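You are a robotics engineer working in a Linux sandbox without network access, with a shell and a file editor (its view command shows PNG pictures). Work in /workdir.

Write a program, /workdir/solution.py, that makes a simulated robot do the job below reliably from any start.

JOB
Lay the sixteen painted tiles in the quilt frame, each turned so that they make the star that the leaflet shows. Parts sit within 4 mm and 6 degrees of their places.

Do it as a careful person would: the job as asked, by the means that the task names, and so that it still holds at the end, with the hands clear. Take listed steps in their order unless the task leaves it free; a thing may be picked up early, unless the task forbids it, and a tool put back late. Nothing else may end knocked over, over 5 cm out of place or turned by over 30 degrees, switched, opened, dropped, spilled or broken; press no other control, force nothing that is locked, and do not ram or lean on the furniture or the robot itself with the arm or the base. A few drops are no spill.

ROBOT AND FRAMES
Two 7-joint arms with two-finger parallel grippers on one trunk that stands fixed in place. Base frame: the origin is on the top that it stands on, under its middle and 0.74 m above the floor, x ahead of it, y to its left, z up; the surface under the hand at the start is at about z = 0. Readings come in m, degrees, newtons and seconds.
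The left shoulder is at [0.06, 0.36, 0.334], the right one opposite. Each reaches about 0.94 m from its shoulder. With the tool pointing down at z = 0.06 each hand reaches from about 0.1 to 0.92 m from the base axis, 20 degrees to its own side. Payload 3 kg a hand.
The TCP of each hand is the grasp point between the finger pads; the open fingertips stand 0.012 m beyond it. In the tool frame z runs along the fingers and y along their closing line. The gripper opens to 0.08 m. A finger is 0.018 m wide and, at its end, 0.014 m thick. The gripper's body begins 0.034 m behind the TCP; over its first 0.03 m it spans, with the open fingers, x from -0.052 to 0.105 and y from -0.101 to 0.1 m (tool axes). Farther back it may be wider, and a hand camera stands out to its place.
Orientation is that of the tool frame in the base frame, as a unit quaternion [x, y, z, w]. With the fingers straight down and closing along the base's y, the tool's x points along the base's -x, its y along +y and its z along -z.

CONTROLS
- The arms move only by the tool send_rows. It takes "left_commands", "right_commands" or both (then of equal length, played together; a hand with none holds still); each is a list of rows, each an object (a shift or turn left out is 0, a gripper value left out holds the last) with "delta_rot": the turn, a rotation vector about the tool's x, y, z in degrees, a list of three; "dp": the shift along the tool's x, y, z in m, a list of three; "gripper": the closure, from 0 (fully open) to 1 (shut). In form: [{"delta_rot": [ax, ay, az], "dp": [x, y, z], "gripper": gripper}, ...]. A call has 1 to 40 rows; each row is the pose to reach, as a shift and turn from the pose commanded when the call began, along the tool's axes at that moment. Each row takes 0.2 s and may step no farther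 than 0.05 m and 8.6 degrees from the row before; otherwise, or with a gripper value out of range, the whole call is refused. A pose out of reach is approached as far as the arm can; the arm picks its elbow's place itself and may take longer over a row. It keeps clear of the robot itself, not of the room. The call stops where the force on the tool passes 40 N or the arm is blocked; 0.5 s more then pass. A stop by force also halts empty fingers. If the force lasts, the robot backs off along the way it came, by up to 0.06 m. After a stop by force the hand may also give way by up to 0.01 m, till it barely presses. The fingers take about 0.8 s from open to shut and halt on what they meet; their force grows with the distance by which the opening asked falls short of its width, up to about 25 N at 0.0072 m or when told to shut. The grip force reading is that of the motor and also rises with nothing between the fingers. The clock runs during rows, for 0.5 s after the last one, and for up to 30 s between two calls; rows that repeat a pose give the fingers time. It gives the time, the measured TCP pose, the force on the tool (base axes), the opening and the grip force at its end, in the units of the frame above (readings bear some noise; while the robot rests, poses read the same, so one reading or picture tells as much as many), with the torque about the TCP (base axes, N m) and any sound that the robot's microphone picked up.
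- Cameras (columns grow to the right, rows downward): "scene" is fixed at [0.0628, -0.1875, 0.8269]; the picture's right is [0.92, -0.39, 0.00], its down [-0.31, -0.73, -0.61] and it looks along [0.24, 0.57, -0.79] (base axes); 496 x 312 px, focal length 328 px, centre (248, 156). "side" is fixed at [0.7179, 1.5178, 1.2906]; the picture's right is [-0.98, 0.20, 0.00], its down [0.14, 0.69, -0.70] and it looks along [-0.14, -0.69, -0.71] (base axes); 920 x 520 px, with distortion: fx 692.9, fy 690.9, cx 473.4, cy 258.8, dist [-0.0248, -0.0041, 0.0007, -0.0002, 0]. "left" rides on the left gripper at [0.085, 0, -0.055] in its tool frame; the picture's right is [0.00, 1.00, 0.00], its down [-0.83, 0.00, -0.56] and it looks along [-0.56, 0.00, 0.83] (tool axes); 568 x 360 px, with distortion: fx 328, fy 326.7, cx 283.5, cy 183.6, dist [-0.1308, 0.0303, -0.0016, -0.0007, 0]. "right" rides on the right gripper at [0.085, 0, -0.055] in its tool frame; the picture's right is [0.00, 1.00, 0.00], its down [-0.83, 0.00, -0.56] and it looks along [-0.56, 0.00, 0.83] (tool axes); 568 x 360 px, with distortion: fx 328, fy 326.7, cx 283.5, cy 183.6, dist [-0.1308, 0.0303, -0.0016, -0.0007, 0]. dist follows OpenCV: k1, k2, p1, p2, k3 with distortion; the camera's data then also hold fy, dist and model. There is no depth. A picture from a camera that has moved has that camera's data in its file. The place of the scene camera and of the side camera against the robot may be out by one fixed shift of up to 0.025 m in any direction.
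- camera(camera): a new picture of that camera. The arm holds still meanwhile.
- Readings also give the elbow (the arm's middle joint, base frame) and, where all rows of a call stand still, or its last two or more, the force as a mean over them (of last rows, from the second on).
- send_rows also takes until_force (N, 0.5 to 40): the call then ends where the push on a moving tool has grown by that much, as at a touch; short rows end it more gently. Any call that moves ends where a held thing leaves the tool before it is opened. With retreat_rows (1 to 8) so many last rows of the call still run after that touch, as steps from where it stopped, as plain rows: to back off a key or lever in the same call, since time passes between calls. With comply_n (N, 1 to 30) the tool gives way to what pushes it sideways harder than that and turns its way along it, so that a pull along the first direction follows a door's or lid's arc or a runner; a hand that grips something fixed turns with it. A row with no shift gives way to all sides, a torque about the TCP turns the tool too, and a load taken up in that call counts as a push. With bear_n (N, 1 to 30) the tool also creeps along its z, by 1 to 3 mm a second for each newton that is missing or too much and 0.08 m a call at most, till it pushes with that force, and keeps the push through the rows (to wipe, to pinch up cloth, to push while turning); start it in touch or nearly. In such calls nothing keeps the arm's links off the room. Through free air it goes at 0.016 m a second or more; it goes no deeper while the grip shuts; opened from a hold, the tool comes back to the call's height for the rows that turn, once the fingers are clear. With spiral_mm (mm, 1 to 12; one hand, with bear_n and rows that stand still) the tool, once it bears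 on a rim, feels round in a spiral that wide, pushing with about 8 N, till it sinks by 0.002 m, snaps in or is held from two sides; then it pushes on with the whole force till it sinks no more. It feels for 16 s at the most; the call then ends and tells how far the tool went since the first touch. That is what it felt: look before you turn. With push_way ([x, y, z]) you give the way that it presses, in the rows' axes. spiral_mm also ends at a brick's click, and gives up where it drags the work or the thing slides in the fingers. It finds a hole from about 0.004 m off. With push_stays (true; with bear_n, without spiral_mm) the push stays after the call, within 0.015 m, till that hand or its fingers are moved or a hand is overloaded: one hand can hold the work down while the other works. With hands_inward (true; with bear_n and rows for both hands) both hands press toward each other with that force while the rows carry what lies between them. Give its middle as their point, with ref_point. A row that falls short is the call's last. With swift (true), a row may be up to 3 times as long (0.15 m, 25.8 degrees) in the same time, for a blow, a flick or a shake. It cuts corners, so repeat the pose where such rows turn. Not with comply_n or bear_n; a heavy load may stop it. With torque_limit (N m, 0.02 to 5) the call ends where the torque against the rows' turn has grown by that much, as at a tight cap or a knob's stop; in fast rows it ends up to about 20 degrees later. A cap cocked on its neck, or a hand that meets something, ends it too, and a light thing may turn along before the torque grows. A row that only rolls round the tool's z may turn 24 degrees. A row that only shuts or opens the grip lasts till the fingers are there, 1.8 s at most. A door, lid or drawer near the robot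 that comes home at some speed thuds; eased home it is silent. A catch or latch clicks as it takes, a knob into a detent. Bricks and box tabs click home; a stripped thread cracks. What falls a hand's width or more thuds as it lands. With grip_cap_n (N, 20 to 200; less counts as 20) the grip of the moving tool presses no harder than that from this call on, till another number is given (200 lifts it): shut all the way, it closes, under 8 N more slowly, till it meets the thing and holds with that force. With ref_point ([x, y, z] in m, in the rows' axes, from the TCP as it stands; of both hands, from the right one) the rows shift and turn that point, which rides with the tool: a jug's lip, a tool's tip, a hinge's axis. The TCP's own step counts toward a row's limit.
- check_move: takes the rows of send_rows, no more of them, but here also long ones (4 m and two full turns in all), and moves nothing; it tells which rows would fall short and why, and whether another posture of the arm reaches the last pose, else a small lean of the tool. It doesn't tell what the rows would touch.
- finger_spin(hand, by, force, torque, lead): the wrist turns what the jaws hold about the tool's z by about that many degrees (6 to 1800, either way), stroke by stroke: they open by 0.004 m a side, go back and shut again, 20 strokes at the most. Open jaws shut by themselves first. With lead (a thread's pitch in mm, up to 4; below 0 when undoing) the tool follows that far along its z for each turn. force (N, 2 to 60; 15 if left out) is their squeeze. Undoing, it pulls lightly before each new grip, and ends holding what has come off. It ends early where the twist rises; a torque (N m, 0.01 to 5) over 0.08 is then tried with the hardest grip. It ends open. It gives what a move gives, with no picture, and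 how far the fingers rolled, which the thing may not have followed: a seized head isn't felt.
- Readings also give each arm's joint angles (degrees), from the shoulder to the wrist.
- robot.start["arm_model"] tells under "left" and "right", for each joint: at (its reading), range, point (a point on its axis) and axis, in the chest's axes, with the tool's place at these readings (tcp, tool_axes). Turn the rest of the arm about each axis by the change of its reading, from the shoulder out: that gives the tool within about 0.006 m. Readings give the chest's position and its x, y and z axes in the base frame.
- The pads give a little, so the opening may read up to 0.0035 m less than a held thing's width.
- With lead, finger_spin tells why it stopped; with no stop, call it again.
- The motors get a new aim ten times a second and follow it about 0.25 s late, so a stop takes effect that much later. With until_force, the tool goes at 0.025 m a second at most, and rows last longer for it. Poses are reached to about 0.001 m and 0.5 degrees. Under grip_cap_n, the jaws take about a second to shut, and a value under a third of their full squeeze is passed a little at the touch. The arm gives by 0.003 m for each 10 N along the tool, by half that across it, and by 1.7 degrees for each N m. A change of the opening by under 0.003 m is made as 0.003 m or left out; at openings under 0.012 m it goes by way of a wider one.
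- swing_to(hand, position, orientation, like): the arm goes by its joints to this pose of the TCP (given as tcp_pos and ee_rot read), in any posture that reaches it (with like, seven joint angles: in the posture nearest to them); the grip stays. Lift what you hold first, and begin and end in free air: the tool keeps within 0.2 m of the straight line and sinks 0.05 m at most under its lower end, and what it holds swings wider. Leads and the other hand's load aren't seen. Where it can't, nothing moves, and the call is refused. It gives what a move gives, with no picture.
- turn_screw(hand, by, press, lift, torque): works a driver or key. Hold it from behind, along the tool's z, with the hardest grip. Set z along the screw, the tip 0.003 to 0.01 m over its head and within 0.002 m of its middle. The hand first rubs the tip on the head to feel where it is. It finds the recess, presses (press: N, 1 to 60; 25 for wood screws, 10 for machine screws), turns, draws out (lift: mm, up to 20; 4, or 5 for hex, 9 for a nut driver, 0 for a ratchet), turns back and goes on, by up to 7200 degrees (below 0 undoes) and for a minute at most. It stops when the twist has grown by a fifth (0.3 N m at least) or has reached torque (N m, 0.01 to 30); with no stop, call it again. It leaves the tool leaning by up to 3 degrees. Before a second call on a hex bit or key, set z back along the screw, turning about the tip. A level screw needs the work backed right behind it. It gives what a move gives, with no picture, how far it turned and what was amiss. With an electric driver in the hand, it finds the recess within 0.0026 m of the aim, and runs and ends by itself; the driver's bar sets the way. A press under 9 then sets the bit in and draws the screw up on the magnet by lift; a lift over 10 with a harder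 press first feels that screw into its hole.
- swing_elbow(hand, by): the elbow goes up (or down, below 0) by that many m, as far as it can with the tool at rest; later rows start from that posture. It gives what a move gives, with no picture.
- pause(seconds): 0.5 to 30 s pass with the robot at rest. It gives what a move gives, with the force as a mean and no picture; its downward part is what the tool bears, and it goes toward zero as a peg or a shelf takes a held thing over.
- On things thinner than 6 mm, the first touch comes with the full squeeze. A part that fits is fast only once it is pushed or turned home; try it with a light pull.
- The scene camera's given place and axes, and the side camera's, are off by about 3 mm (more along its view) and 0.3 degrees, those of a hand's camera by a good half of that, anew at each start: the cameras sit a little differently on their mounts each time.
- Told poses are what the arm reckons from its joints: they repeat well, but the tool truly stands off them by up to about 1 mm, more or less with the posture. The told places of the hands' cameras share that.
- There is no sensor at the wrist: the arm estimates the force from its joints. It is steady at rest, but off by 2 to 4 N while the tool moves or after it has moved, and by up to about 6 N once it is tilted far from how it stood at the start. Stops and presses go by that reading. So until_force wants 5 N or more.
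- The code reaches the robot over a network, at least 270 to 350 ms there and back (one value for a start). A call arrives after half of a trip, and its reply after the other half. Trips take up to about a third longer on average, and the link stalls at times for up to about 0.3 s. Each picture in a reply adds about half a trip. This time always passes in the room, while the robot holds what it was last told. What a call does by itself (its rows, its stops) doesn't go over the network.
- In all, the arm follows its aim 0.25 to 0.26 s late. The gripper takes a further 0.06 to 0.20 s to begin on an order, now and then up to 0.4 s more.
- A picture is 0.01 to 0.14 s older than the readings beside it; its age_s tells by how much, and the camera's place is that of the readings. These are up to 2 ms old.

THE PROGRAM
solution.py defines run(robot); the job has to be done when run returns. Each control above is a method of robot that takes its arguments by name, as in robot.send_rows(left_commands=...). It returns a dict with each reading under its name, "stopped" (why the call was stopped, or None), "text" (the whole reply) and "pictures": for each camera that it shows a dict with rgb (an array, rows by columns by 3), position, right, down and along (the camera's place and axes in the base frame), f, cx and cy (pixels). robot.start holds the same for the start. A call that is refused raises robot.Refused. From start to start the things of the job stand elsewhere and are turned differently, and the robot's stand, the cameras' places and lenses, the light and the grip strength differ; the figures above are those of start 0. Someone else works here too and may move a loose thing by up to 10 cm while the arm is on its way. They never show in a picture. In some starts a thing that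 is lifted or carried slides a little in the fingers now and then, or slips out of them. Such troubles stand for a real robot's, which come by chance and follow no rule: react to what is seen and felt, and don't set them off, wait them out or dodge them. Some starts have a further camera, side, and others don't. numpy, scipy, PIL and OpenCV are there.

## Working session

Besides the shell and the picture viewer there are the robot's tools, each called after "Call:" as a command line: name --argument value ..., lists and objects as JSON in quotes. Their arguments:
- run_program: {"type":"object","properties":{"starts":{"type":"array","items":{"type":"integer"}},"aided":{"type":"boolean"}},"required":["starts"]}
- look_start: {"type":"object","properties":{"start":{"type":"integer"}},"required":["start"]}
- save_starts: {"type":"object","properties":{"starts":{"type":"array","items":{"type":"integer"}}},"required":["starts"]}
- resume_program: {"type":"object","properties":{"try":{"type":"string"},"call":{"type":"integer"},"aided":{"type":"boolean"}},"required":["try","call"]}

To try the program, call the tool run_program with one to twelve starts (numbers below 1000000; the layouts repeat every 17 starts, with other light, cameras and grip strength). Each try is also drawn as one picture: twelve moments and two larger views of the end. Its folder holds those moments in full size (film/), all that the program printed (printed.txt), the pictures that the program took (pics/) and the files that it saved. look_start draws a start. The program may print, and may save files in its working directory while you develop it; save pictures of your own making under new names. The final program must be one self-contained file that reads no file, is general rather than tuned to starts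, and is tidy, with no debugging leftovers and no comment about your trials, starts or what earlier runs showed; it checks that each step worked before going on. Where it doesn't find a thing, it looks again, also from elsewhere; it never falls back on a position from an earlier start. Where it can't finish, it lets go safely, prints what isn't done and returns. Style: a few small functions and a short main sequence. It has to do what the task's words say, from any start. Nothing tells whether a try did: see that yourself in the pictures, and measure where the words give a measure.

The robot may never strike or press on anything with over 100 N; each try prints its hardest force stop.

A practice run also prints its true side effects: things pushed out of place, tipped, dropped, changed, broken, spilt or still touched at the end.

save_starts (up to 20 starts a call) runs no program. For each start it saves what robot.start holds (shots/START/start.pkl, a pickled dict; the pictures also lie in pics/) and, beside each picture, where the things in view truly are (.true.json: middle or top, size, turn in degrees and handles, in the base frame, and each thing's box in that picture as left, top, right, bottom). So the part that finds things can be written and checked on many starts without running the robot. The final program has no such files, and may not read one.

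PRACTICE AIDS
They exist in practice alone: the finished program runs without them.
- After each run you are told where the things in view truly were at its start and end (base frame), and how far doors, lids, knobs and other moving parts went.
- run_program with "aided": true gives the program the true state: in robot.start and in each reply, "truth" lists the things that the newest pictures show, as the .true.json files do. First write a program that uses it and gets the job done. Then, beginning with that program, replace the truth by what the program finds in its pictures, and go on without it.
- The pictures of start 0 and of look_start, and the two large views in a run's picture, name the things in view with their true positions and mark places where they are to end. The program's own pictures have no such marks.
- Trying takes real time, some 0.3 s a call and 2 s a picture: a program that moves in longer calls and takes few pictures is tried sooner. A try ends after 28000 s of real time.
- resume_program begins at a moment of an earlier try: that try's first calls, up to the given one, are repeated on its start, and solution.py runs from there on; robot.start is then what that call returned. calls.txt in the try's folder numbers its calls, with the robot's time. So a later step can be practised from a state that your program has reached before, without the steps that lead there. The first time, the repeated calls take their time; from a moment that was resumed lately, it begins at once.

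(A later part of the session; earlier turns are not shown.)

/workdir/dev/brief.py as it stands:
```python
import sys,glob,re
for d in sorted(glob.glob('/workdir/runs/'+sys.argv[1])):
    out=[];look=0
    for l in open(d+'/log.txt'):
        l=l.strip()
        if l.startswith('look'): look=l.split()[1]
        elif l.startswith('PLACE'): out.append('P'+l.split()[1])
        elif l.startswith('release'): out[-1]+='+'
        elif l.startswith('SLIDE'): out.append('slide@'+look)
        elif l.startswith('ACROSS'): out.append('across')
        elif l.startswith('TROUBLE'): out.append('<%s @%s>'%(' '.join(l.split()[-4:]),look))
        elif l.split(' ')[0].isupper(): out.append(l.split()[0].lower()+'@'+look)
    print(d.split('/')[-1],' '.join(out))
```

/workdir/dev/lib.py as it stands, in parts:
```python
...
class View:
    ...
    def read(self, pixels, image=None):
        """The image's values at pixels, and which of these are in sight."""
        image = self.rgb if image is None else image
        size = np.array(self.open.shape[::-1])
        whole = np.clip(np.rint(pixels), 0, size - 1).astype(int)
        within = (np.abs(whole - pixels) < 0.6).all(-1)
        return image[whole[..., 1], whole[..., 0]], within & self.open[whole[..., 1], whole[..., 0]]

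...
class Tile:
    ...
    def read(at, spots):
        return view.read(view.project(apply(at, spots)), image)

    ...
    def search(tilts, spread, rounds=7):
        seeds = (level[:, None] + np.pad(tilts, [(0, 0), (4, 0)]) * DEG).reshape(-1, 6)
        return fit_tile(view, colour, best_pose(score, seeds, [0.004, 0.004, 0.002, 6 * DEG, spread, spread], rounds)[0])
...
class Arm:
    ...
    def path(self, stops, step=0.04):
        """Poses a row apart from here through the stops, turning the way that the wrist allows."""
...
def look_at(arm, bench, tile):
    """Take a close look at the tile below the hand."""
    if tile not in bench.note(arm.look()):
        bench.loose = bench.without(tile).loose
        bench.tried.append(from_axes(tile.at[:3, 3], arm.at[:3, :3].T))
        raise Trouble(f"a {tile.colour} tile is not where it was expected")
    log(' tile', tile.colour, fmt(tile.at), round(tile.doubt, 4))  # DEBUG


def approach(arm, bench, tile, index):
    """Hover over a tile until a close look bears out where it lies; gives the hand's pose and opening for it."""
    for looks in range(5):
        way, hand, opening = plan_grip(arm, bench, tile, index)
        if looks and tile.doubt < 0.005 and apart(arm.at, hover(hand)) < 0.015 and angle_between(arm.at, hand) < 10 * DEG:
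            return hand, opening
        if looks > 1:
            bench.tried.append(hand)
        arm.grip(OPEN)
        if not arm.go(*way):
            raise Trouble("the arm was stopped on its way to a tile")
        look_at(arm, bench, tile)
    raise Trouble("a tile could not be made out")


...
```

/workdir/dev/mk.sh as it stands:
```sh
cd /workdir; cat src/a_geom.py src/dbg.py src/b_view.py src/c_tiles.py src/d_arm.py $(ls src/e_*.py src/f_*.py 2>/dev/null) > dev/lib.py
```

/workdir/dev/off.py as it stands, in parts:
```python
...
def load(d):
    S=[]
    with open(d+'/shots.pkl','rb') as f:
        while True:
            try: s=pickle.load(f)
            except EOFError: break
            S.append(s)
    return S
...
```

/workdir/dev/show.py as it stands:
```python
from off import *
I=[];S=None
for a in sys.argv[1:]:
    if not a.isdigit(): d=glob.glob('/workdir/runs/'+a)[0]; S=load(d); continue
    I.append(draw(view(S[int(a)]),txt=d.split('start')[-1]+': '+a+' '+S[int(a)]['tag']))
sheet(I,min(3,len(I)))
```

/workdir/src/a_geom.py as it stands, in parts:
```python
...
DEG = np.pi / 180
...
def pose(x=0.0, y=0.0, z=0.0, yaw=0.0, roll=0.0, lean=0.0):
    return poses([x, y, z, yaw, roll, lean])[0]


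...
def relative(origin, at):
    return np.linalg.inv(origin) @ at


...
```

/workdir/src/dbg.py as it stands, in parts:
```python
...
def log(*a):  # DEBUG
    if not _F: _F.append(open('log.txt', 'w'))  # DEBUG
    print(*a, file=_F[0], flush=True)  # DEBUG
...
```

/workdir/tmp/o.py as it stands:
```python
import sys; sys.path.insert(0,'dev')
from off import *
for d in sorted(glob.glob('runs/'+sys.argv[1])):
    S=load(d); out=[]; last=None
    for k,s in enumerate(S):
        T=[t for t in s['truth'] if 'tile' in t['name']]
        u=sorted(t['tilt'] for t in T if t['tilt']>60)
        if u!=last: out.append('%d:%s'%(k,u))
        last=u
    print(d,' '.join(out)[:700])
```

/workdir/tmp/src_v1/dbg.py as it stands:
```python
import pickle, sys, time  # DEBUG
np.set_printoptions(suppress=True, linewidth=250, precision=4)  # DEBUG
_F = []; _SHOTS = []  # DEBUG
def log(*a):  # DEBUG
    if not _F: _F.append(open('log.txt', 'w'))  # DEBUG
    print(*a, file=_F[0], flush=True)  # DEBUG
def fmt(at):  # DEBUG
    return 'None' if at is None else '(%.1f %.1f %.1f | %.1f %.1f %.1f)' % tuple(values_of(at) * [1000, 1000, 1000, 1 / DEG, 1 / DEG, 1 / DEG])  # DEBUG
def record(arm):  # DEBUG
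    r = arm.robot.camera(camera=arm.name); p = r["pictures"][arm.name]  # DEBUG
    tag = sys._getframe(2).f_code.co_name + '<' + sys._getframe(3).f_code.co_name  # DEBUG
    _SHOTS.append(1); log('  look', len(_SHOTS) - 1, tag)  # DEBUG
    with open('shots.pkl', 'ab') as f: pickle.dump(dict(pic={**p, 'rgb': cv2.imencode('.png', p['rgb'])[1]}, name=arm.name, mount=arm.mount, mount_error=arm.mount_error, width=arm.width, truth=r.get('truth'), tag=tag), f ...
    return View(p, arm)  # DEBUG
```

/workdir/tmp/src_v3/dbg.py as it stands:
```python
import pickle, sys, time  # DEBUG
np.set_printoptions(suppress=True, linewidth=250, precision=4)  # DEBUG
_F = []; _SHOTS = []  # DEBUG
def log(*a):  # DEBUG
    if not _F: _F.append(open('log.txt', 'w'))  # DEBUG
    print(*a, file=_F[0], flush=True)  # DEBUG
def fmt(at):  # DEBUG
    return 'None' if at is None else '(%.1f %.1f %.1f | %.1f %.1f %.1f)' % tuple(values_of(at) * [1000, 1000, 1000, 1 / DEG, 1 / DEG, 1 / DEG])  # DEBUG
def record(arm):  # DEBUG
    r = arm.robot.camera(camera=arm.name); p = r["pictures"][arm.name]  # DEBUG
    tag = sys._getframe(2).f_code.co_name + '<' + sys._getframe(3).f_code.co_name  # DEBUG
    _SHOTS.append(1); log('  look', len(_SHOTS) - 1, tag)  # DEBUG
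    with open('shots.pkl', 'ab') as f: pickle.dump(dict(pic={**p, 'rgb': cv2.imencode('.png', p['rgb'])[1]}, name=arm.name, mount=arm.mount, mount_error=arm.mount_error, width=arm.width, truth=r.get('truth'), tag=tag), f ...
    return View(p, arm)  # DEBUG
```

Call:
run_program --starts '[22,23,25,26]' --aided true

```text
start 22: the program crashed; ended at 117 s after 66 calls; force stops 0; side effects: none; picture: runs/014_start22/film.png
truly, at the start (base frame, m): quilt tile middle [0.701, 0.343, 0.016], turned 129.0 degrees; quilt tile middle [0.115, 0.16, 0.015], turned -86.0 degrees; quilt tile middle [0.38, 0.007, 0.016], turned 161.0 degrees; quilt tile middle [0.313, 0.057, 0.016], turned 51.0 degrees; quilt tile middle [0.578, 0.438, 0.016], turned -55.0 degrees; quilt tile middle [0.394, 0.182, 0.016], turned -132.0 degrees; quilt tile middle [0.672, 0.6, 0.016], turned 23.0 degrees; quilt tile middle [0.802, 0.44, 0.016], turned 122.0 degrees; quilt tile middle [0.218, 0.249, 0.016], turned -143.0 degrees; quilt tile middle [0.661, 0.445, 0.016], turned 161.0 degrees; quilt tile middle [0.196, 0.07, 0.016], turned 35.0 degrees; quilt tile middle [0.502, 0.548, 0.015], turned 124.0 degrees; quilt tile middle [0.426, 0.127, 0.016], turned -63.0 degrees; quilt tile middle [0.752, 0.504, 0.016], turned 23.0 degrees; quilt tile middle [0.627, 0.687, 0.013], turned -155.0 degrees; quilt tile middle [0.279, 0.393, 0.008], turned 60.0 degrees
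truly, at the end (base frame, m): quilt tile middle [0.701, 0.343, 0.016], turned 129.0 degrees; quilt tile middle [0.115, 0.16, 0.015], turned -86.0 degrees; quilt tile middle [0.38, 0.007, 0.016], turned 161.0 degrees; quilt tile middle [0.313, 0.057, 0.016], turned 51.0 degrees; quilt tile middle [0.578, 0.438, 0.016], turned -55.0 degrees; quilt tile middle [0.394, 0.182, 0.016], turned -132.0 degrees; quilt tile middle [0.672, 0.6, 0.016], turned 23.0 degrees; quilt tile middle [0.802, 0.44, 0.016], turned 122.0 degrees; quilt tile middle [0.218, 0.249, 0.016], turned -143.0 degrees; quilt tile middle [0.661, 0.445, 0.016], turned 161.0 degrees; quilt tile middle [0.196, 0.07, 0.016], turned 35.0 degrees; quilt tile middle [0.502, 0.548, 0.015], turned 124.0 degrees; quilt tile middle [0.303, 0.161, 0.016], turned -18.0 degrees; quilt tile middle [0.752, 0.504, 0.016], turned 23.0 degrees; quilt tile middle [0.627, 0.687, 0.013], turned -155.0 degrees; quilt tile middle [0.279, 0.393, 0.008], turned 60.0 degrees
Traceback (most recent call last):
  File "solution.py", line 1250, in run
    lay_star(left, right, bench)
    ~~~~~~~~^^^^^^^^^^^^^^^^^^^^
  File "solution.py", line 1236, in lay_star
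    fill(left, right, bench, bench.empty_places()[0])
    ~~~~^^^^^^^^^^^^^^^^^^^^^^^^^^^^^^^^^^^^^^^^^^^^^
  File "solution.py", line 1218, in fill
    return bring(arm, bench, tile, index, layer)
  File "solution.py", line 1115, in bring
    lay(arm, bench, index, held)
    ~~~^^^^^^^^^^^^^^^^^^^^^^^^^
  File "solution.py", line 1059, in lay
    hand = line_up(arm, bench, index, held)
  File "solution.py", line 1038, in line_up
    drop_test(arm, bench, index, held)  # DEBUG
    ~~~~~~~~~^^^^^^^^^^^^^^^^^^^^^^^^^
  File "solution.py", line 148, in drop_test
    travel(arm, bench, [height(moved(goal, far, way), 0.115) @ pose(yaw=a * DEG) @ pose(lean=86 * DEG) for a in g.permutation(12) * 30 + g.uniform(30)] * int(g.random() < 0.45) + [moved(goal, far, way) @ pose(yaw=g.normal() * far * 8, lean=g.normal() * 4 * DEG), goal], 0.03)  # DEBUG
                                                                                                                                         ~~~~~~~~~^^^^
  File "numpy/random/_generator.pyx", line 1098, in numpy.random._generator.Generator.uniform
  File "numpy/random/_common.pyx", line 635, in numpy.random._common.cont
  File "numpy/random/_common.pyx", line 433, in numpy.random._common.check_constraint
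ValueError: high - low < 0

start 23: the program crashed; ended at 155 s after 78 calls; force stops 0; side effects: none; picture: runs/014_start23/film.png
truly, at the start (base frame, m): quilt tile middle [0.58, 0.27, 0.016], turned 157.0 degrees; quilt tile middle [0.274, 0.33, 0.013], turned 145.0 degrees; quilt tile middle [0.288, -0.055, 0.016], turned 94.0 degrees; quilt tile middle [0.211, 0.107, 0.016], turned -43.0 degrees; quilt tile middle [0.522, 0.348, 0.016], turned -135.0 degrees; quilt tile middle [0.289, 0.115, 0.016], turned 49.0 degrees; quilt tile middle [0.612, 0.583, 0.013], turned 66.0 degrees; quilt tile middle [0.702, 0.353, 0.016], turned -103.0 degrees; quilt tile middle [0.106, 0.15, 0.015], turned 115.0 degrees; quilt tile middle [0.6, 0.392, 0.016], turned 54.0 degrees; quilt tile middle [0.165, -0.012, 0.016], turned -46.0 degrees; quilt tile middle [0.237, 0.268, 0.016], turned 45.0 degrees; quilt tile middle [0.351, 0.031, 0.016], turned -53.0 degrees; quilt tile middle [0.675, 0.486, 0.016], turned -98.0 degrees; quilt tile middle [0.464, 0.406, 0.016], turned 39.0 degrees; quilt tile middle [0.112, 0.024, 0.016], turned -106.0 degrees
truly, at the end (base frame, m): quilt tile middle [0.547, 0.457, 0.016], turned -157.0 degrees; quilt tile middle [0.274, 0.33, 0.013], turned 145.0 degrees; quilt tile middle [0.288, -0.055, 0.016], turned 94.0 degrees; quilt tile middle [0.211, 0.107, 0.016], turned -43.0 degrees; quilt tile middle [0.522, 0.348, 0.016], turned -135.0 degrees; quilt tile middle [0.289, 0.115, 0.016], turned 49.0 degrees; quilt tile middle [0.612, 0.583, 0.013], turned 66.0 degrees; quilt tile middle [0.702, 0.353, 0.016], turned -103.0 degrees; quilt tile middle [0.106, 0.15, 0.015], turned 115.0 degrees; quilt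 tile middle [0.6, 0.392, 0.016], turned 54.0 degrees; quilt tile middle [0.165, -0.012, 0.016], turned -46.0 degrees; quilt tile middle [0.237, 0.268, 0.016], turned 45.0 degrees; quilt tile middle [0.351, 0.031, 0.016], turned -53.0 degrees; quilt tile middle [0.675, 0.486, 0.016], turned -98.0 degrees; quilt tile middle [0.464, 0.406, 0.016], turned 39.0 degrees; quilt tile middle [0.112, 0.024, 0.016], turned -106.0 degrees
Traceback (most recent call last):
  File "solution.py", line 1250, in run
    lay_star(left, right, bench)
    ~~~~~~~~^^^^^^^^^^^^^^^^^^^^
  File "solution.py", line 1236, in lay_star
    fill(left, right, bench, bench.empty_places()[0])
    ~~~~^^^^^^^^^^^^^^^^^^^^^^^^^^^^^^^^^^^^^^^^^^^^^
  File "solution.py", line 1218, in fill
    return bring(arm, bench, tile, index, layer)
  File "solution.py", line 1115, in bring
    lay(arm, bench, index, held)
    ~~~^^^^^^^^^^^^^^^^^^^^^^^^^
  File "solution.py", line 1059, in lay
    hand = line_up(arm, bench, index, held)
  File "solution.py", line 1038, in line_up
    drop_test(arm, bench, index, held)  # DEBUG
    ~~~~~~~~~^^^^^^^^^^^^^^^^^^^^^^^^^
  File "solution.py", line 148, in drop_test
    travel(arm, bench, [height(moved(goal, far, way), 0.115) @ pose(yaw=a * DEG) @ pose(lean=86 * DEG) for a in g.permutation(12) * 30 + g.uniform(30)] * int(g.random() < 0.45) + [moved(goal, far, way) @ pose(yaw=g.normal() * far * 8, lean=g.normal() * 4 * DEG), goal], 0.03)  # DEBUG
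                                                                                                                                         ~~~~~~~~~^^^^
  File "numpy/random/_generator.pyx", line 1098, in numpy.random._generator.Generator.uniform
  File "numpy/random/_common.pyx", line 635, in numpy.random._common.cont
  File "numpy/random/_common.pyx", line 433, in numpy.random._common.check_constraint
ValueError: high - low < 0

start 25: the program crashed; ended at 189 s after 103 calls; force stops 0; side effects: none; picture: runs/014_start25/film.png
truly, at the start (base frame, m): quilt tile middle [0.667, 0.405, 0.016], turned 136.0 degrees; quilt tile middle [0.194, 0.28, 0.008], turned 139.0 degrees; quilt tile middle [0.267, -0.006, 0.016], turned -145.0 degrees; quilt tile middle [0.39, 0.018, 0.016], turned 167.0 degrees; quilt tile middle [0.561, 0.407, 0.016], turned -34.0 degrees; quilt tile middle [0.345, 0.208, 0.016], turned 91.0 degrees; quilt tile middle [0.539, 0.526, 0.016], turned -160.0 degrees; quilt tile middle [0.757, 0.469, 0.016], turned -114.0 degrees; quilt tile middle [0.354, 0.406, 0.014], turned 117.0 degrees; quilt tile middle [0.648, 0.474, 0.016], turned 43.0 degrees; quilt tile middle [0.299, 0.134, 0.016], turned 58.0 degrees; quilt tile middle [0.523, 0.664, 0.008], turned 38.0 degrees; quilt tile middle [0.433, 0.121, 0.016], turned 73.0 degrees; quilt tile middle [0.713, 0.569, 0.016], turned -131.0 degrees; quilt tile middle [0.433, 0.487, 0.014], turned 9.0 degrees; quilt tile middle [0.185, 0.17, 0.016], turned 139.0 degrees
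truly, at the end (base frame, m): quilt tile middle [0.56, 0.302, 0.028], turned -135.0 degrees; quilt tile middle [0.194, 0.28, 0.008], turned 139.0 degrees; quilt tile middle [0.267, -0.006, 0.016], turned -145.0 degrees; quilt tile middle [0.39, 0.018, 0.016], turned 167.0 degrees; quilt tile middle [0.573, 0.428, 0.016], turned 11.0 degrees; quilt tile middle [0.345, 0.208, 0.016], turned 91.0 degrees; quilt tile middle [0.539, 0.526, 0.016], turned -160.0 degrees; quilt tile middle [0.757, 0.469, 0.016], turned -114.0 degrees; quilt tile middle [0.354, 0.406, 0.014], turned 117.0 degrees; quilt tile middle [0.648, 0.474, 0.016], turned 43.0 degrees; quilt tile middle [0.299, 0.134, 0.016], turned 58.0 degrees; quilt tile middle [0.523, 0.664, 0.008], turned 38.0 degrees; quilt tile middle [0.433, 0.121, 0.016], turned 73.0 degrees; quilt tile middle [0.713, 0.569, 0.016], turned -131.0 degrees; quilt tile middle [0.433, 0.487, 0.014], turned 9.0 degrees; quilt tile middle [0.185, 0.17, 0.016], turned 139.0 degrees
Traceback (most recent call last):
  File "solution.py", line 1250, in run
    lay_star(left, right, bench)
    ~~~~~~~~^^^^^^^^^^^^^^^^^^^^
  File "solution.py", line 1236, in lay_star
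    fill(left, right, bench, bench.empty_places()[0])
    ~~~~^^^^^^^^^^^^^^^^^^^^^^^^^^^^^^^^^^^^^^^^^^^^^
  File "solution.py", line 1218, in fill
    return bring(arm, bench, tile, index, layer)
  File "solution.py", line 1115, in bring
    lay(arm, bench, index, held)
    ~~~^^^^^^^^^^^^^^^^^^^^^^^^^
  File "solution.py", line 1059, in lay
    hand = line_up(arm, bench, index, held)
  File "solution.py", line 1038, in line_up
    drop_test(arm, bench, index, held)  # DEBUG
    ~~~~~~~~~^^^^^^^^^^^^^^^^^^^^^^^^^
  File "solution.py", line 148, in drop_test
    travel(arm, bench, [height(moved(goal, far, way), 0.115) @ pose(yaw=a * DEG) @ pose(lean=86 * DEG) for a in g.permutation(12) * 30 + g.uniform(30)] * int(g.random() < 0.45) + [moved(goal, far, way) @ pose(yaw=g.normal() * far * 8, lean=g.normal() * 4 * DEG), goal], 0.03)  # DEBUG
                                                                                                                                         ~~~~~~~~~^^^^
  File "numpy/random/_generator.pyx", line 1098, in numpy.random._generator.Generator.uniform
  File "numpy/random/_common.pyx", line 635, in numpy.random._common.cont
  File "numpy/random/_common.pyx", line 433, in numpy.random._common.check_constraint
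ValueError: high - low < 0

start 26: the program crashed; ended at 113 s after 60 calls; force stops 0; side effects: none; picture: runs/014_start26/film.png
truly, at the start (base frame, m): quilt tile middle [0.61, 0.264, 0.016], turned 20.0 degrees; quilt tile middle [0.231, 0.173, 0.016], turned -43.0 degrees; quilt tile middle [0.269, -0.074, 0.016], turned 70.0 degrees; quilt tile middle [0.233, 0.059, 0.016], turned -41.0 degrees; quilt tile middle [0.5, 0.353, 0.016], turned -41.0 degrees; quilt tile middle [0.289, 0.136, 0.016], turned -128.0 degrees; quilt tile middle [0.409, 0.445, 0.016], turned 69.0 degrees; quilt tile middle [0.657, 0.312, 0.016], turned -102.0 degrees; quilt tile middle [0.151, 0.207, 0.013], turned -54.0 degrees; quilt tile middle [0.564, 0.416, 0.016], turned 7.0 degrees; quilt tile middle [0.111, 0.015, 0.016], turned -171.0 degrees; quilt tile middle [0.575, 0.545, 0.016], turned -176.0 degrees; quilt tile middle [0.546, 0.313, 0.016], turned -63.0 degrees; quilt tile middle [0.674, 0.524, 0.013], turned 91.0 degrees; quilt tile middle [0.272, 0.32, 0.014], turned 113.0 degrees; quilt tile middle [0.222, 0.267, 0.015], turned 122.0 degrees
truly, at the end (base frame, m): quilt tile middle [0.61, 0.264, 0.016], turned 20.0 degrees; quilt tile middle [0.231, 0.173, 0.016], turned -43.0 degrees; quilt tile middle [0.269, -0.074, 0.016], turned 70.0 degrees; quilt tile middle [0.233, 0.059, 0.016], turned -41.0 degrees; quilt tile middle [0.5, 0.353, 0.016], turned -41.0 degrees; quilt tile middle [0.289, 0.136, 0.016], turned -128.0 degrees; quilt tile middle [0.409, 0.445, 0.016], turned 69.0 degrees; quilt tile middle [0.657, 0.312, 0.016], turned -102.0 degrees; quilt tile middle [0.151, 0.207, 0.013], turned -54.0 degrees; quilt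 tile middle [0.564, 0.416, 0.016], turned 7.0 degrees; quilt tile middle [0.111, 0.015, 0.016], turned -171.0 degrees; quilt tile middle [0.575, 0.545, 0.016], turned -176.0 degrees; quilt tile middle [0.661, 0.427, 0.016], turned -19.0 degrees; quilt tile middle [0.674, 0.524, 0.013], turned 91.0 degrees; quilt tile middle [0.272, 0.32, 0.014], turned 113.0 degrees; quilt tile middle [0.222, 0.267, 0.015], turned 123.0 degrees
Traceback (most recent call last):
  File "solution.py", line 1250, in run
    lay_star(left, right, bench)
    ~~~~~~~~^^^^^^^^^^^^^^^^^^^^
  File "solution.py", line 1236, in lay_star
    fill(left, right, bench, bench.empty_places()[0])
    ~~~~^^^^^^^^^^^^^^^^^^^^^^^^^^^^^^^^^^^^^^^^^^^^^
  File "solution.py", line 1218, in fill
    return bring(arm, bench, tile, index, layer)
  File "solution.py", line 1115, in bring
    lay(arm, bench, index, held)
    ~~~^^^^^^^^^^^^^^^^^^^^^^^^^
  File "solution.py", line 1059, in lay
    hand = line_up(arm, bench, index, held)
  File "solution.py", line 1038, in line_up
    drop_test(arm, bench, index, held)  # DEBUG
    ~~~~~~~~~^^^^^^^^^^^^^^^^^^^^^^^^^
  File "solution.py", line 148, in drop_test
    travel(arm, bench, [height(moved(goal, far, way), 0.115) @ pose(yaw=a * DEG) @ pose(lean=86 * DEG) for a in g.permutation(12) * 30 + g.uniform(30)] * int(g.random() < 0.45) + [moved(goal, far, way) @ pose(yaw=g.normal() * far * 8, lean=g.normal() * 4 * DEG), goal], 0.03)  # DEBUG
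                                                                                                                                         ~~~~~~~~~^^^^
  File "numpy/random/_generator.pyx", line 1098, in numpy.random._generator.Generator.uniform
  File "numpy/random/_common.pyx", line 635, in numpy.random._common.cont
  File "numpy/random/_common.pyx", line 433, in numpy.random._common.check_constraint
ValueError: high - low < 0
```

```bash
cd /workdir; sed -i 's/g.uniform(30)/g.uniform(0, 30)/' src/dbg.py; sh dev/mk.sh; cp dev/lib.py solution.py; python3 -c "import solution"
```

```text
(no output)
```

Call:
run_program --starts '[22,23,25,26]' --aided true

```text
start 22: the program ran to its end; ended at 1433 s after 991 calls; force stops 0; side effects: none; picture: runs/015_start22/film.png
truly, at the start (base frame, m): quilt tile middle [0.701, 0.343, 0.016], turned 129.0 degrees; quilt tile middle [0.115, 0.16, 0.015], turned -86.0 degrees; quilt tile middle [0.38, 0.007, 0.016], turned 161.0 degrees; quilt tile middle [0.313, 0.057, 0.016], turned 51.0 degrees; quilt tile middle [0.578, 0.438, 0.016], turned -55.0 degrees; quilt tile middle [0.394, 0.182, 0.016], turned -132.0 degrees; quilt tile middle [0.672, 0.6, 0.016], turned 23.0 degrees; quilt tile middle [0.802, 0.44, 0.016], turned 122.0 degrees; quilt tile middle [0.218, 0.249, 0.016], turned -143.0 degrees; quilt tile middle [0.661, 0.445, 0.016], turned 161.0 degrees; quilt tile middle [0.196, 0.07, 0.016], turned 35.0 degrees; quilt tile middle [0.502, 0.548, 0.015], turned 124.0 degrees; quilt tile middle [0.426, 0.127, 0.016], turned -63.0 degrees; quilt tile middle [0.752, 0.504, 0.016], turned 23.0 degrees; quilt tile middle [0.627, 0.687, 0.013], turned -155.0 degrees; quilt tile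 middle [0.279, 0.393, 0.008], turned 60.0 degrees
truly, at the end (base frame, m): quilt tile middle [0.477, 0.216, 0.028], turned 135.0 degrees; quilt tile middle [0.419, 0.33, 0.028], turned -135.0 degrees; quilt tile middle [0.42, 0.273, 0.028], turned 44.0 degrees; quilt tile middle [0.476, 0.387, 0.028], turned -45.0 degrees; quilt tile middle [0.505, 0.245, 0.028], turned 135.0 degrees; quilt tile middle [0.506, 0.302, 0.028], turned 45.0 degrees; quilt tile middle [0.477, 0.274, 0.028], turned -45.0 degrees; quilt tile middle [0.448, 0.245, 0.028], turned -45.0 degrees; quilt tile middle [0.447, 0.359, 0.028], turned -45.0 degrees; quilt tile middle [0.477, 0.33, 0.028], turned 135.0 degrees; quilt tile middle [0.449, 0.302, 0.028], turned -45.0 degrees; quilt tile middle [0.534, 0.273, 0.028], turned 45.0 degrees; quilt tile middle [0.562, 0.302, 0.028], turned -45.0 degrees; quilt tile middle [0.534, 0.331, 0.028], turned -135.0 degrees; quilt tile middle [0.506, 0.359, 0.028], turned 135.0 degrees; quilt tile middle [0.391, 0.301, 0.028], turned 135.0 degrees
The star is laid.

start 23: the program ran to its end; ended at 2511 s after 1451 calls; force stops 4, the hardest at 208 N; side effects: none; picture: runs/015_start23/film.png
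truly, at the start (base frame, m): quilt tile middle [0.58, 0.27, 0.016], turned 157.0 degrees; quilt tile middle [0.274, 0.33, 0.013], turned 145.0 degrees; quilt tile middle [0.288, -0.055, 0.016], turned 94.0 degrees; quilt tile middle [0.211, 0.107, 0.016], turned -43.0 degrees; quilt tile middle [0.522, 0.348, 0.016], turned -135.0 degrees; quilt tile middle [0.289, 0.115, 0.016], turned 49.0 degrees; quilt tile middle [0.612, 0.583, 0.013], turned 66.0 degrees; quilt tile middle [0.702, 0.353, 0.016], turned -103.0 degrees; quilt tile middle [0.106, 0.15, 0.015], turned 115.0 degrees; quilt tile middle [0.6, 0.392, 0.016], turned 54.0 degrees; quilt tile middle [0.165, -0.012, 0.016], turned -46.0 degrees; quilt tile middle [0.237, 0.268, 0.016], turned 45.0 degrees; quilt tile middle [0.351, 0.031, 0.016], turned -53.0 degrees; quilt tile middle [0.675, 0.486, 0.016], turned -98.0 degrees; quilt tile middle [0.464, 0.406, 0.016], turned 39.0 degrees; quilt tile middle [0.112, 0.024, 0.016], turned -106.0 degrees
truly, at the end (base frame, m): quilt tile middle [0.492, 0.232, 0.028], turned 135.0 degrees; quilt tile middle [0.349, 0.203, 0.028], turned 45.0 degrees; quilt tile middle [0.435, 0.289, 0.028], turned 135.0 degrees; quilt tile middle [0.406, 0.318, 0.028], turned 135.0 degrees; quilt tile middle [0.464, 0.203, 0.028], turned 45.0 degrees; quilt tile middle [0.436, 0.232, 0.028], turned 45.0 degrees; quilt tile middle [0.407, 0.26, 0.028], turned 135.0 degrees; quilt tile middle [0.463, 0.261, 0.028], turned -135.0 degrees; quilt tile middle [0.378, 0.289, 0.028], turned -45.0 degrees; quilt tile middle [0.407, 0.203, 0.028], turned -45.0 degrees; quilt tile middle [0.378, 0.232, 0.028], turned -135.0 degrees; quilt tile middle [0.35, 0.261, 0.028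], turned -135.0 degrees; quilt tile middle [0.407, 0.146, 0.028], turned -45.0 degrees; quilt tile middle [0.436, 0.175, 0.028], turned -135.0 degrees; quilt tile middle [0.378, 0.174, 0.028], turned 45.0 degrees; quilt tile middle [0.32, 0.232, 0.028], turned 45.0 degrees
The star is laid.

start 25: the program ran to its end; ended at 1698 s after 987 calls; force stops 0; side effects: none; picture: runs/015_start25/film.png
truly, at the start (base frame, m): quilt tile middle [0.667, 0.405, 0.016], turned 136.0 degrees; quilt tile middle [0.194, 0.28, 0.008], turned 139.0 degrees; quilt tile middle [0.267, -0.006, 0.016], turned -145.0 degrees; quilt tile middle [0.39, 0.018, 0.016], turned 167.0 degrees; quilt tile middle [0.561, 0.407, 0.016], turned -34.0 degrees; quilt tile middle [0.345, 0.208, 0.016], turned 91.0 degrees; quilt tile middle [0.539, 0.526, 0.016], turned -160.0 degrees; quilt tile middle [0.757, 0.469, 0.016], turned -114.0 degrees; quilt tile middle [0.354, 0.406, 0.014], turned 117.0 degrees; quilt tile middle [0.648, 0.474, 0.016], turned 43.0 degrees; quilt tile middle [0.299, 0.134, 0.016], turned 58.0 degrees; quilt tile middle [0.523, 0.664, 0.008], turned 38.0 degrees; quilt tile middle [0.433, 0.121, 0.016], turned 73.0 degrees; quilt tile middle [0.713, 0.569, 0.016], turned -131.0 degrees; quilt tile middle [0.433, 0.487, 0.014], turned 9.0 degrees; quilt tile middle [0.185, 0.17, 0.016], turned 139.0 degrees
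truly, at the end (base frame, m): quilt tile middle [0.563, 0.302, 0.028], turned 45.0 degrees; quilt tile middle [0.421, 0.33, 0.028], turned -135.0 degrees; quilt tile middle [0.449, 0.245, 0.028], turned 45.0 degrees; quilt tile middle [0.476, 0.388, 0.028], turned 135.0 degrees; quilt tile middle [0.534, 0.274, 0.028], turned 134.0 degrees; quilt tile middle [0.506, 0.302, 0.028], turned 44.0 degrees; quilt tile middle [0.449, 0.301, 0.028], turned -45.0 degrees; quilt tile middle [0.506, 0.245, 0.028], turned 135.0 degrees; quilt tile middle [0.448, 0.359, 0.028], turned 45.0 degrees; quilt tile middle [0.477, 0.329, 0.028], turned 134.0 degrees; quilt tile middle [0.478, 0.274, 0.028], turned 45.0 degrees; quilt tile middle [0.506, 0.358, 0.028], turned 135.0 degrees; quilt tile middle [0.477, 0.216, 0.028], turned 45.0 degrees; quilt tile middle [0.42, 0.273, 0.028], turned 45.0 degrees; quilt tile middle [0.534, 0.33, 0.028], turned -135.0 degrees; quilt tile middle [0.392, 0.302, 0.028], turned -136.0 degrees
The star is laid.

start 26: the program ran to its end; ended at 2324 s after 1396 calls; force stops 0; side effects: none; picture: runs/015_start26/film.png
truly, at the start (base frame, m): quilt tile middle [0.61, 0.264, 0.016], turned 20.0 degrees; quilt tile middle [0.231, 0.173, 0.016], turned -43.0 degrees; quilt tile middle [0.269, -0.074, 0.016], turned 70.0 degrees; quilt tile middle [0.233, 0.059, 0.016], turned -41.0 degrees; quilt tile middle [0.5, 0.353, 0.016], turned -41.0 degrees; quilt tile middle [0.289, 0.136, 0.016], turned -128.0 degrees; quilt tile middle [0.409, 0.445, 0.016], turned 69.0 degrees; quilt tile middle [0.657, 0.312, 0.016], turned -102.0 degrees; quilt tile middle [0.151, 0.207, 0.013], turned -54.0 degrees; quilt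 tile middle [0.564, 0.416, 0.016], turned 7.0 degrees; quilt tile middle [0.111, 0.015, 0.016], turned -171.0 degrees; quilt tile middle [0.575, 0.545, 0.016], turned -176.0 degrees; quilt tile middle [0.546, 0.313, 0.016], turned -63.0 degrees; quilt tile middle [0.674, 0.524, 0.013], turned 91.0 degrees; quilt tile middle [0.272, 0.32, 0.014], turned 113.0 degrees; quilt tile middle [0.222, 0.267, 0.015], turned 122.0 degrees
truly, at the end (base frame, m): quilt tile middle [0.493, 0.232, 0.028], turned 45.0 degrees; quilt tile middle [0.464, 0.261, 0.028], turned -135.0 degrees; quilt tile middle [0.464, 0.204, 0.028], turned 45.0 degrees; quilt tile middle [0.407, 0.147, 0.028], turned 45.0 degrees; quilt tile middle [0.532, 0.142, 0.016], turned -136.0 degrees; quilt tile middle [0.408, 0.261, 0.028], turned 135.0 degrees; quilt tile middle [0.436, 0.232, 0.028], turned 135.0 degrees; quilt tile middle [0.436, 0.289, 0.028], turned -135.0 degrees; quilt tile middle [0.379, 0.289, 0.028], turned -43.0 degrees; quilt tile middle [0.408, 0.204, 0.028], turned 45.0 degrees; quilt tile middle [0.378, 0.233, 0.028], turned -136.0 degrees; quilt tile middle [0.436, 0.175, 0.028], turned 135.0 degrees; quilt tile middle [0.458, 0.34, 0.026], turned 46.0 degrees; quilt tile middle [0.377, 0.175, 0.028], turned -45.0 degrees; quilt tile middle [0.349, 0.204, 0.028], turned 46.0 degrees; quilt tile middle [0.407, 0.318, 0.028], turned -45.0 degrees
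Not done: places [15, 16] of the star are not filled.
```

```bash
cd /workdir; python3 dev/brief.py '015*' | sed 's/<TROUBLE drop test @[0-9]*>//g; s/  */ /g; s/where it was expected/gone/g; s/not be made out/unclear/g'; python3 dev/seg.py '015*t23' 0 999 q | awk '/^look/{k=$2} /passed its/{print k,$0}'
```

```text
015_start22 P0+ P1+ P2 drop@21 P2+ P3+ P4+ P5+ P6 drop@37 settle@41 settle@43 settle@45 P6 pull@47 settle@49 P7+ P8 drop@54 P8+ P9+ P10 drop@64 P10+ P11 drop@71 settle@74 P12 drop@76 P12+ P13 <hold of a tile @83> P13 P13 drop@90 P13 P13+ P14 P14+ P15 P15+
015_start23 P0 drop@20 settle@23 P1 drop@25 settle@29 P1+ P2 drop@34 P2 <hold of a tile @38> P2 <hold of a tile @42> P2 <hold of a tile @46> P2 P2+ P3 <did not come up @55> P3 <now the measured one @59> P3+ P4 <gone @66> P4+ P5 P5 drop@75 settle@78 settle@79 settle@81 P6 <gone @83> P6 <gone @87> P6 pull@90 P6 P6+ P7+ P8 <now the measured one @102> P7 <gone @107> P6 settle@113 settle@114 P8+ P9+ P10 drop@123 P10 P10+ P11 P11 drop@134 P9 settle@140 P11+ P12 drop@145 P12+ P13 right@151 <out of the fingers @156> P13+ P14 <gone @163> P14 <did not come up @167> P14 drop@171 P14+ P15 P15+
015_start25 P0 <now the measured one @13> P0+ P1 drop@20 P1+ P2 <now the measured one @27> P2 <unclear @35> P2+ P3 drop@42 settle@45 P4+ P5 <now the measured one @51> P5+ P6 drop@58 P6 <stopped over the frame @63> P6+ P7 <now the measured one @70> P7+ P8 <gone @77> P8+ P9 drop@84 P8 settle@90 P9+ P10+ P11 <now the measured one @98> P11+ P12 drop@105 settle@109 P13 P13+ P14 P14+ P15 P15+
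015_start26 P0 drop@14 P0 P0 <hold of a tile @21> P0+ P1 drop@28 P1+ P2 drop@35 settle@38 P3+ P4 <gone @43> P4 drop@47 P4+ P5 drop@54 P5+ P6 drop@61 P6 P6+ P7 drop@70 P5 settle@76 P7+ P8 P8 drop@83 P8+ P9 P9 drop@93 settle@96 P10 drop@98 P10+ P11 pull@105 <at a red tile @105> P11 P11+ P12 drop@114 P12 <unclear @122> P12 <unclear @130> P12 <did not come up @134> P12+ P13 pull@141 <at a red tile @141> P13 P13 drop@147 P13 P13+ P14 pull@156 <at a red tile @156> P14 pull@159 <at a red tile @159> P14 pull@162 <at a red tile @162> P14 pull@165 <at a red tile @165> P14 pull@168 <at a red tile @168> P14 pull@171 <at a red tile @171> P14 pull@174 <at a red tile @174> P14 pull@177 <at a red tile @177> P14 pull@180 <at a red tile @180> P14 pull@183 <at a red tile @183> P14 pull@186 <at a red tile @186> P14 pull@189 <at a red tile @189> P14 pull@192 <at a red tile @192> P14 pull@195 <at a red tile @195> P14 pull@198 <at a red tile @198>
38 go l 408 224 62.0|-175 0 0 e[0.4 -0.2 10.3] STOP the force on the tool passed its limit
42 go l 408 224 62.1|-175 0 0 e[-0.5 -0.2 10.1] STOP the force on the tool passed its limit
46 go l 415 225 58.3|5 -1 11 e[1.9 -0.3 16.0] STOP the force on the tool passed its limit
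50 go l 402 224 58.0|5 1 -12 e[-1.4 -0.6 11.7] STOP the force on the tool passed its limit
```

```bash
cd /workdir; python3 dev/seg.py '015*t23' 34 38 | cut -c1-130 | tail -22;  python3 dev/seg.py '015*t26' 156 159 q | cut -c1-130; cd dev; python3 show.py '015*t23' 35 36 38 '015*t26' 105 156 158
```

```text
go l 396 150 200.0|38 0 0
look 35 views_from<look_down
note 4 shown 14 loose 2 laid
go l 399 240 200.0|-42 0 0
look 36 views_from<look_down
note 4 shown 14 loose 2 laid
go l 384 253 175.0|-45 6 6
look 37 views_from<frame_views
note 2 shown 14 loose 2 laid
PLACE 2 red (408.7 223.4 34.6 | 5.1 -0.5 -0.9) r 0.375 left 0
go l 408 224 96.1|-175 -0 -1
look 38 look_at<approach
note 1 shown 14 loose 2 laid
tile red (407.7 224.3 35.5 | 4.8 0.5 0.2) 0.0036
go l 408 224 62.0|-175 0 0 e[0.4 -0.2 10.3] STOP the force on the tool passed its limit
go l 408 224 42.0|-175 0 0 e[0.3 -0.6 30.1] STOP the force on the tool changed by as mu
go l 408 224 42.0|-175 0 0 e[0.4 -0.6 30.2] STOP the force on the tool changed by as mu
go l 408 224 42.0|-175 0 0 e[0.6 -0.7 30.1] F[-1.0 -0.8 4.3] STOP the force on the tool changed by as mu
go l 408 224 97.0|-175 0 0
TROUBLE the fingers did not get hold of a tile
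go l 408 224 97.0|-175 1 0
go l 477 230 200.0|-175 0 0
== 015_start26
look 156 views_from<frame_views
note 2 shown 2 loose 14 laid
PLACE 14 red (533.2 142.0 23.5 | 133.8 5.0 5.3) r 0.521 left 1
PULL red (533.2 142.0 23.5 | 133.8 5.0 5.3)
TROUBLE the fingers cannot get at a red tile
look 157 views_from<look_down
note 2 shown 2 loose 14 laid
look 158 views_from<look_down
note 2 shown 2 loose 14 laid
look 159 views_from<frame_views
note 2 shown 2 loose 14 laid
PLACE 14 red (533.2 142.0 23.5 | 133.8 5.0 5.3) r 0.521 left 1
PULL red (533.2 142.0 23.5 | 133.8 5.0 5.3)
TROUBLE the fingers cannot get at a red tile
```

View /workdir/tmp/a.png

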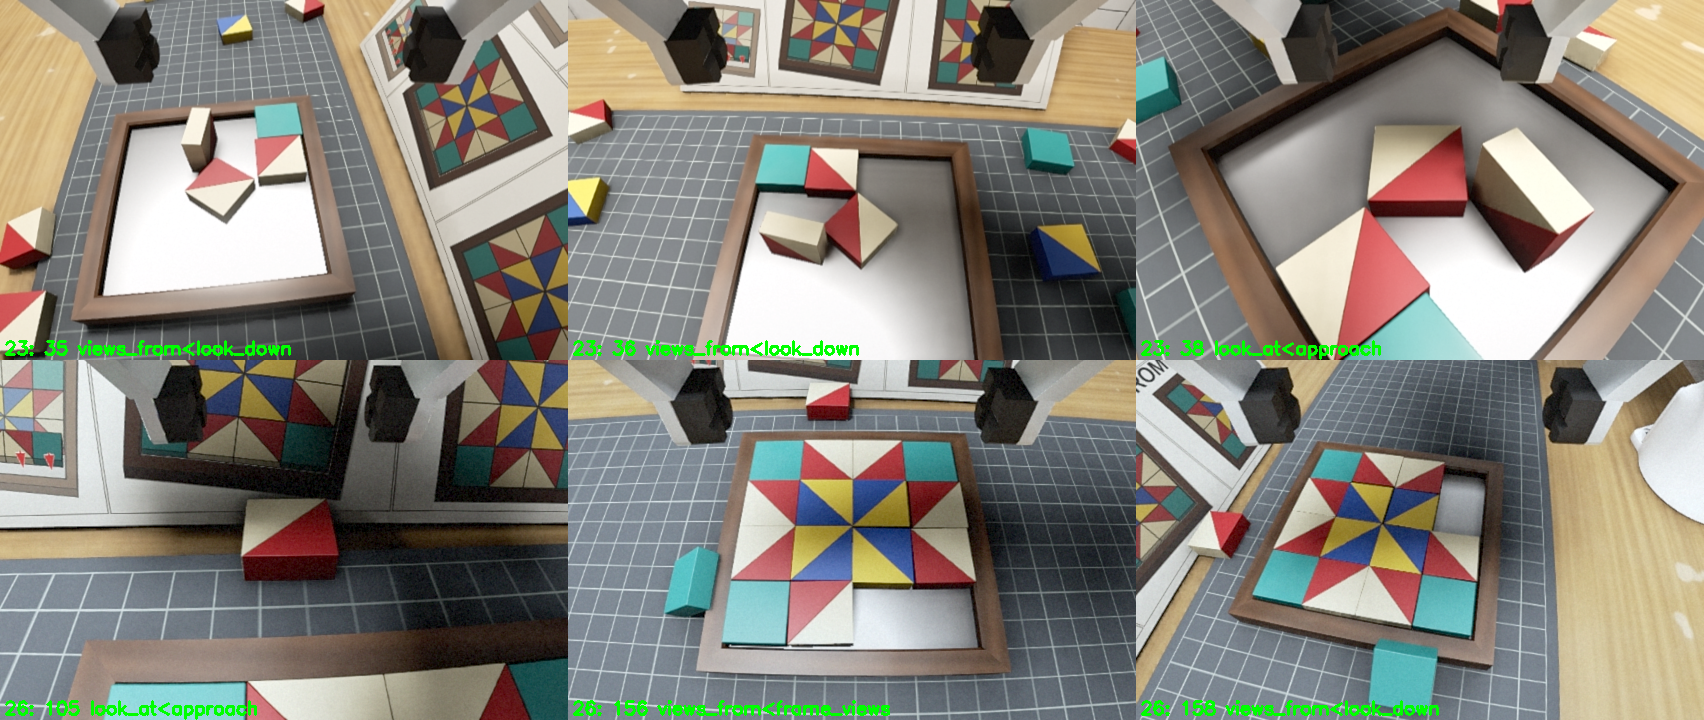

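```bash
cd /workdir; cat > tmp/p.py <<'E'
# tiles that moved although the hand did not take them
import sys; sys.path.insert(0,'dev')
from off import *
import re
for d in sorted(glob.glob('runs/'+sys.argv[1])):
    S=load(d); L=open(d+'/log.txt').read(); parts=re.split(r'\n  look \d+',L)
    fr=[float(v) for v in re.findall(r'-?[\d.]+',re.search(r' frame \((.*)',L)[1])]; fr=pose(fr[0]/1e3,fr[1]/1e3,0,fr[3]*DEG)
    lf=re.findall(r'leaflet \S+ \((\S+) (\S+) \S+ \| (\S+)',L)[-1]
    known=[]; out=[]; shut=False
    for k,s in enumerate(S):
        if re.search(r'grip \w+ 0 ',parts[k]): shut=True
        for t in s['truth']:
            if 'tile' not in t['name']: continue
            c=np.array(t['centre'])
            if min([np.linalg.norm(c-q) for q in known]+[1])>.02:
                known.append(c)
                if k>12 and not shut and 'PLACE' in ''.join(parts[:k+1]): out.append('%d:(%.0f %.0f r%.0f)'%(k,*relative(fr,pose(*c))[:2,3]*1e3,1e3*np.hypot(c[0]-.06,c[1]-.36)))
        if 'frame_views' in s['tag'] or 'view_frame' in s['tag']: shut=False
    print(d[5:],lf,' '.join(out))
E
python3 tmp/p.py '01[1235]*'; python3 dev/seg.py '015*t26' 103 105 q
```

```text
011_start0 ('177.7', '-36.9', '-0.5') 
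011_start1 ('172.1', '-15.6', '-1.6') 
011_start11 ('170.9', '20.6', '-7.1') 49:(50 -264 r354)
011_start12 ('175.0', '3.9', '-2.0') 
011_start2 ('178.6', '-5.9', '-0.2') 
011_start3 ('172.6', '4.9', '-1.9') 
011_start4 ('179.9', '-16.8', '-3.7') 39:(19 277 r558)
011_start5 ('173.2', '4.9', '-1.8') 33:(-68 261 r580)
011_start6 ('184.0', '7.3', '-3.2') 
011_start7 ('179.4', '26.4', '-1.1') 
011_start8 ('182.6', '1.1', '-1.6') 
011_start9 ('174.5', '26.1', '-3.9') 32:(57 -148 r392)
012_start10 ('178.8', '3.9', '-0.1') 15:(95 248 r586)
012_start11 ('171.3', '20.3', '-7.3') 
012_start13 ('179.5', '-16.5', '-0.2') 68:(-209 -150 r127)
012_start14 ('181.4', '-17.0', '-1.3') 43:(-92 268 r489)
012_start15 ('172.9', '6.0', '-1.8') 
012_start16 ('178.2', '-8.3', '0.6') 14:(89 135 r514)
012_start2 ('179.4', '-5.7', '-0.5') 
012_start7 ('180.7', '25.4', '-0.6') 
013_start17 ('176.8', '-34.8', '-0.9') 38:(69 265 r627)
013_start18 ('167.1', '-14.2', '-1.2') 32:(-74 -222 r270)
013_start20 ('169.5', '7.7', '-1.6') 
013_start21 ('179.8', '-16.4', '-3.8') 
015_start22 ('172.0', '7.4', '-2.1') 
015_start23 ('181.4', '9.6', '-3.3') 
015_start25 ('180.1', '-0.8', '-1.4') 
015_start26 ('172.0', '26.0', '-2.5') 
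== 015_start26
look 103 line_up<lay
held (1.6 0.2 -6.0 | -89.9 -0.1 0.5) was (0.2 0.4 -5.9 | -89.9 -0.1 -0.0) 1.00
frame low (0.1 -0.1 0.2 | 0.1 0.0 0.0) [ 4 12]
release 10 low 7.0 (0.4 0.0 6.6 | -0.4 -0.0 -0.0) [0.2 0.2 6.6]
look 104 views_from<frame_views
note 1 shown 6 loose 11 laid
PLACE 11 red (530.0 145.2 27.3 | 132.7 3.9 4.2) r 0.517 left 0
look 105 look_at<approach
note 1 shown 6 loose 11 laid
tile red (533.3 142.2 23.6 | 134.0 5.0 5.3) 0.0033
PULL red (533.3 142.2 23.6 | 134.0 5.0 5.3)
TROUBLE the fingers cannot get at a red tile
```

```bash
cd /workdir; sed -i "s/if t\['tilt'\]>60)/if 120>t['tilt']>60)/" tmp/o.py; python3 tmp/o.py '015*' | cut -c1-400; grep -h "^PLACE\|^ tile" runs/015*/log.txt | python3 -c "
import sys,re,math
for l in sys.stdin:
    v=[float(x) for x in re.findall(r'-?[\d.]+',l.split('|')[1])]
    if math.hypot(v[1],v[2])>55: print(l.strip()[:70])"; cat dev/show.py
```

```text
runs/015_start22 0:[]
runs/015_start23 0:[] 26:[90] 76:[]
runs/015_start25 0:[] 59:[90] 63:[109] 64:[]
runs/015_start26 0:[] 62:[90] 66:[]
PLACE 14 red (274.7 285.1 25.3 | 150.9 50.0 93.3) r 0.228 left 1
PLACE 6 blue (396.8 201.8 38.4 | -95.3 -90.3 7.4) r 0.372 left 1
tile blue (396.3 202.0 39.4 | -94.8 -90.1 8.1) 0.0043
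from off import *
I=[];S=None
for a in sys.argv[1:]:
    if not a.isdigit(): d=glob.glob('/workdir/runs/'+a)[0]; S=load(d); continue
    I.append(draw(view(S[int(a)]),txt=d.split('start')[-1]+': '+a+' '+S[int(a)]['tag']))
sheet(I,min(3,len(I)))
```

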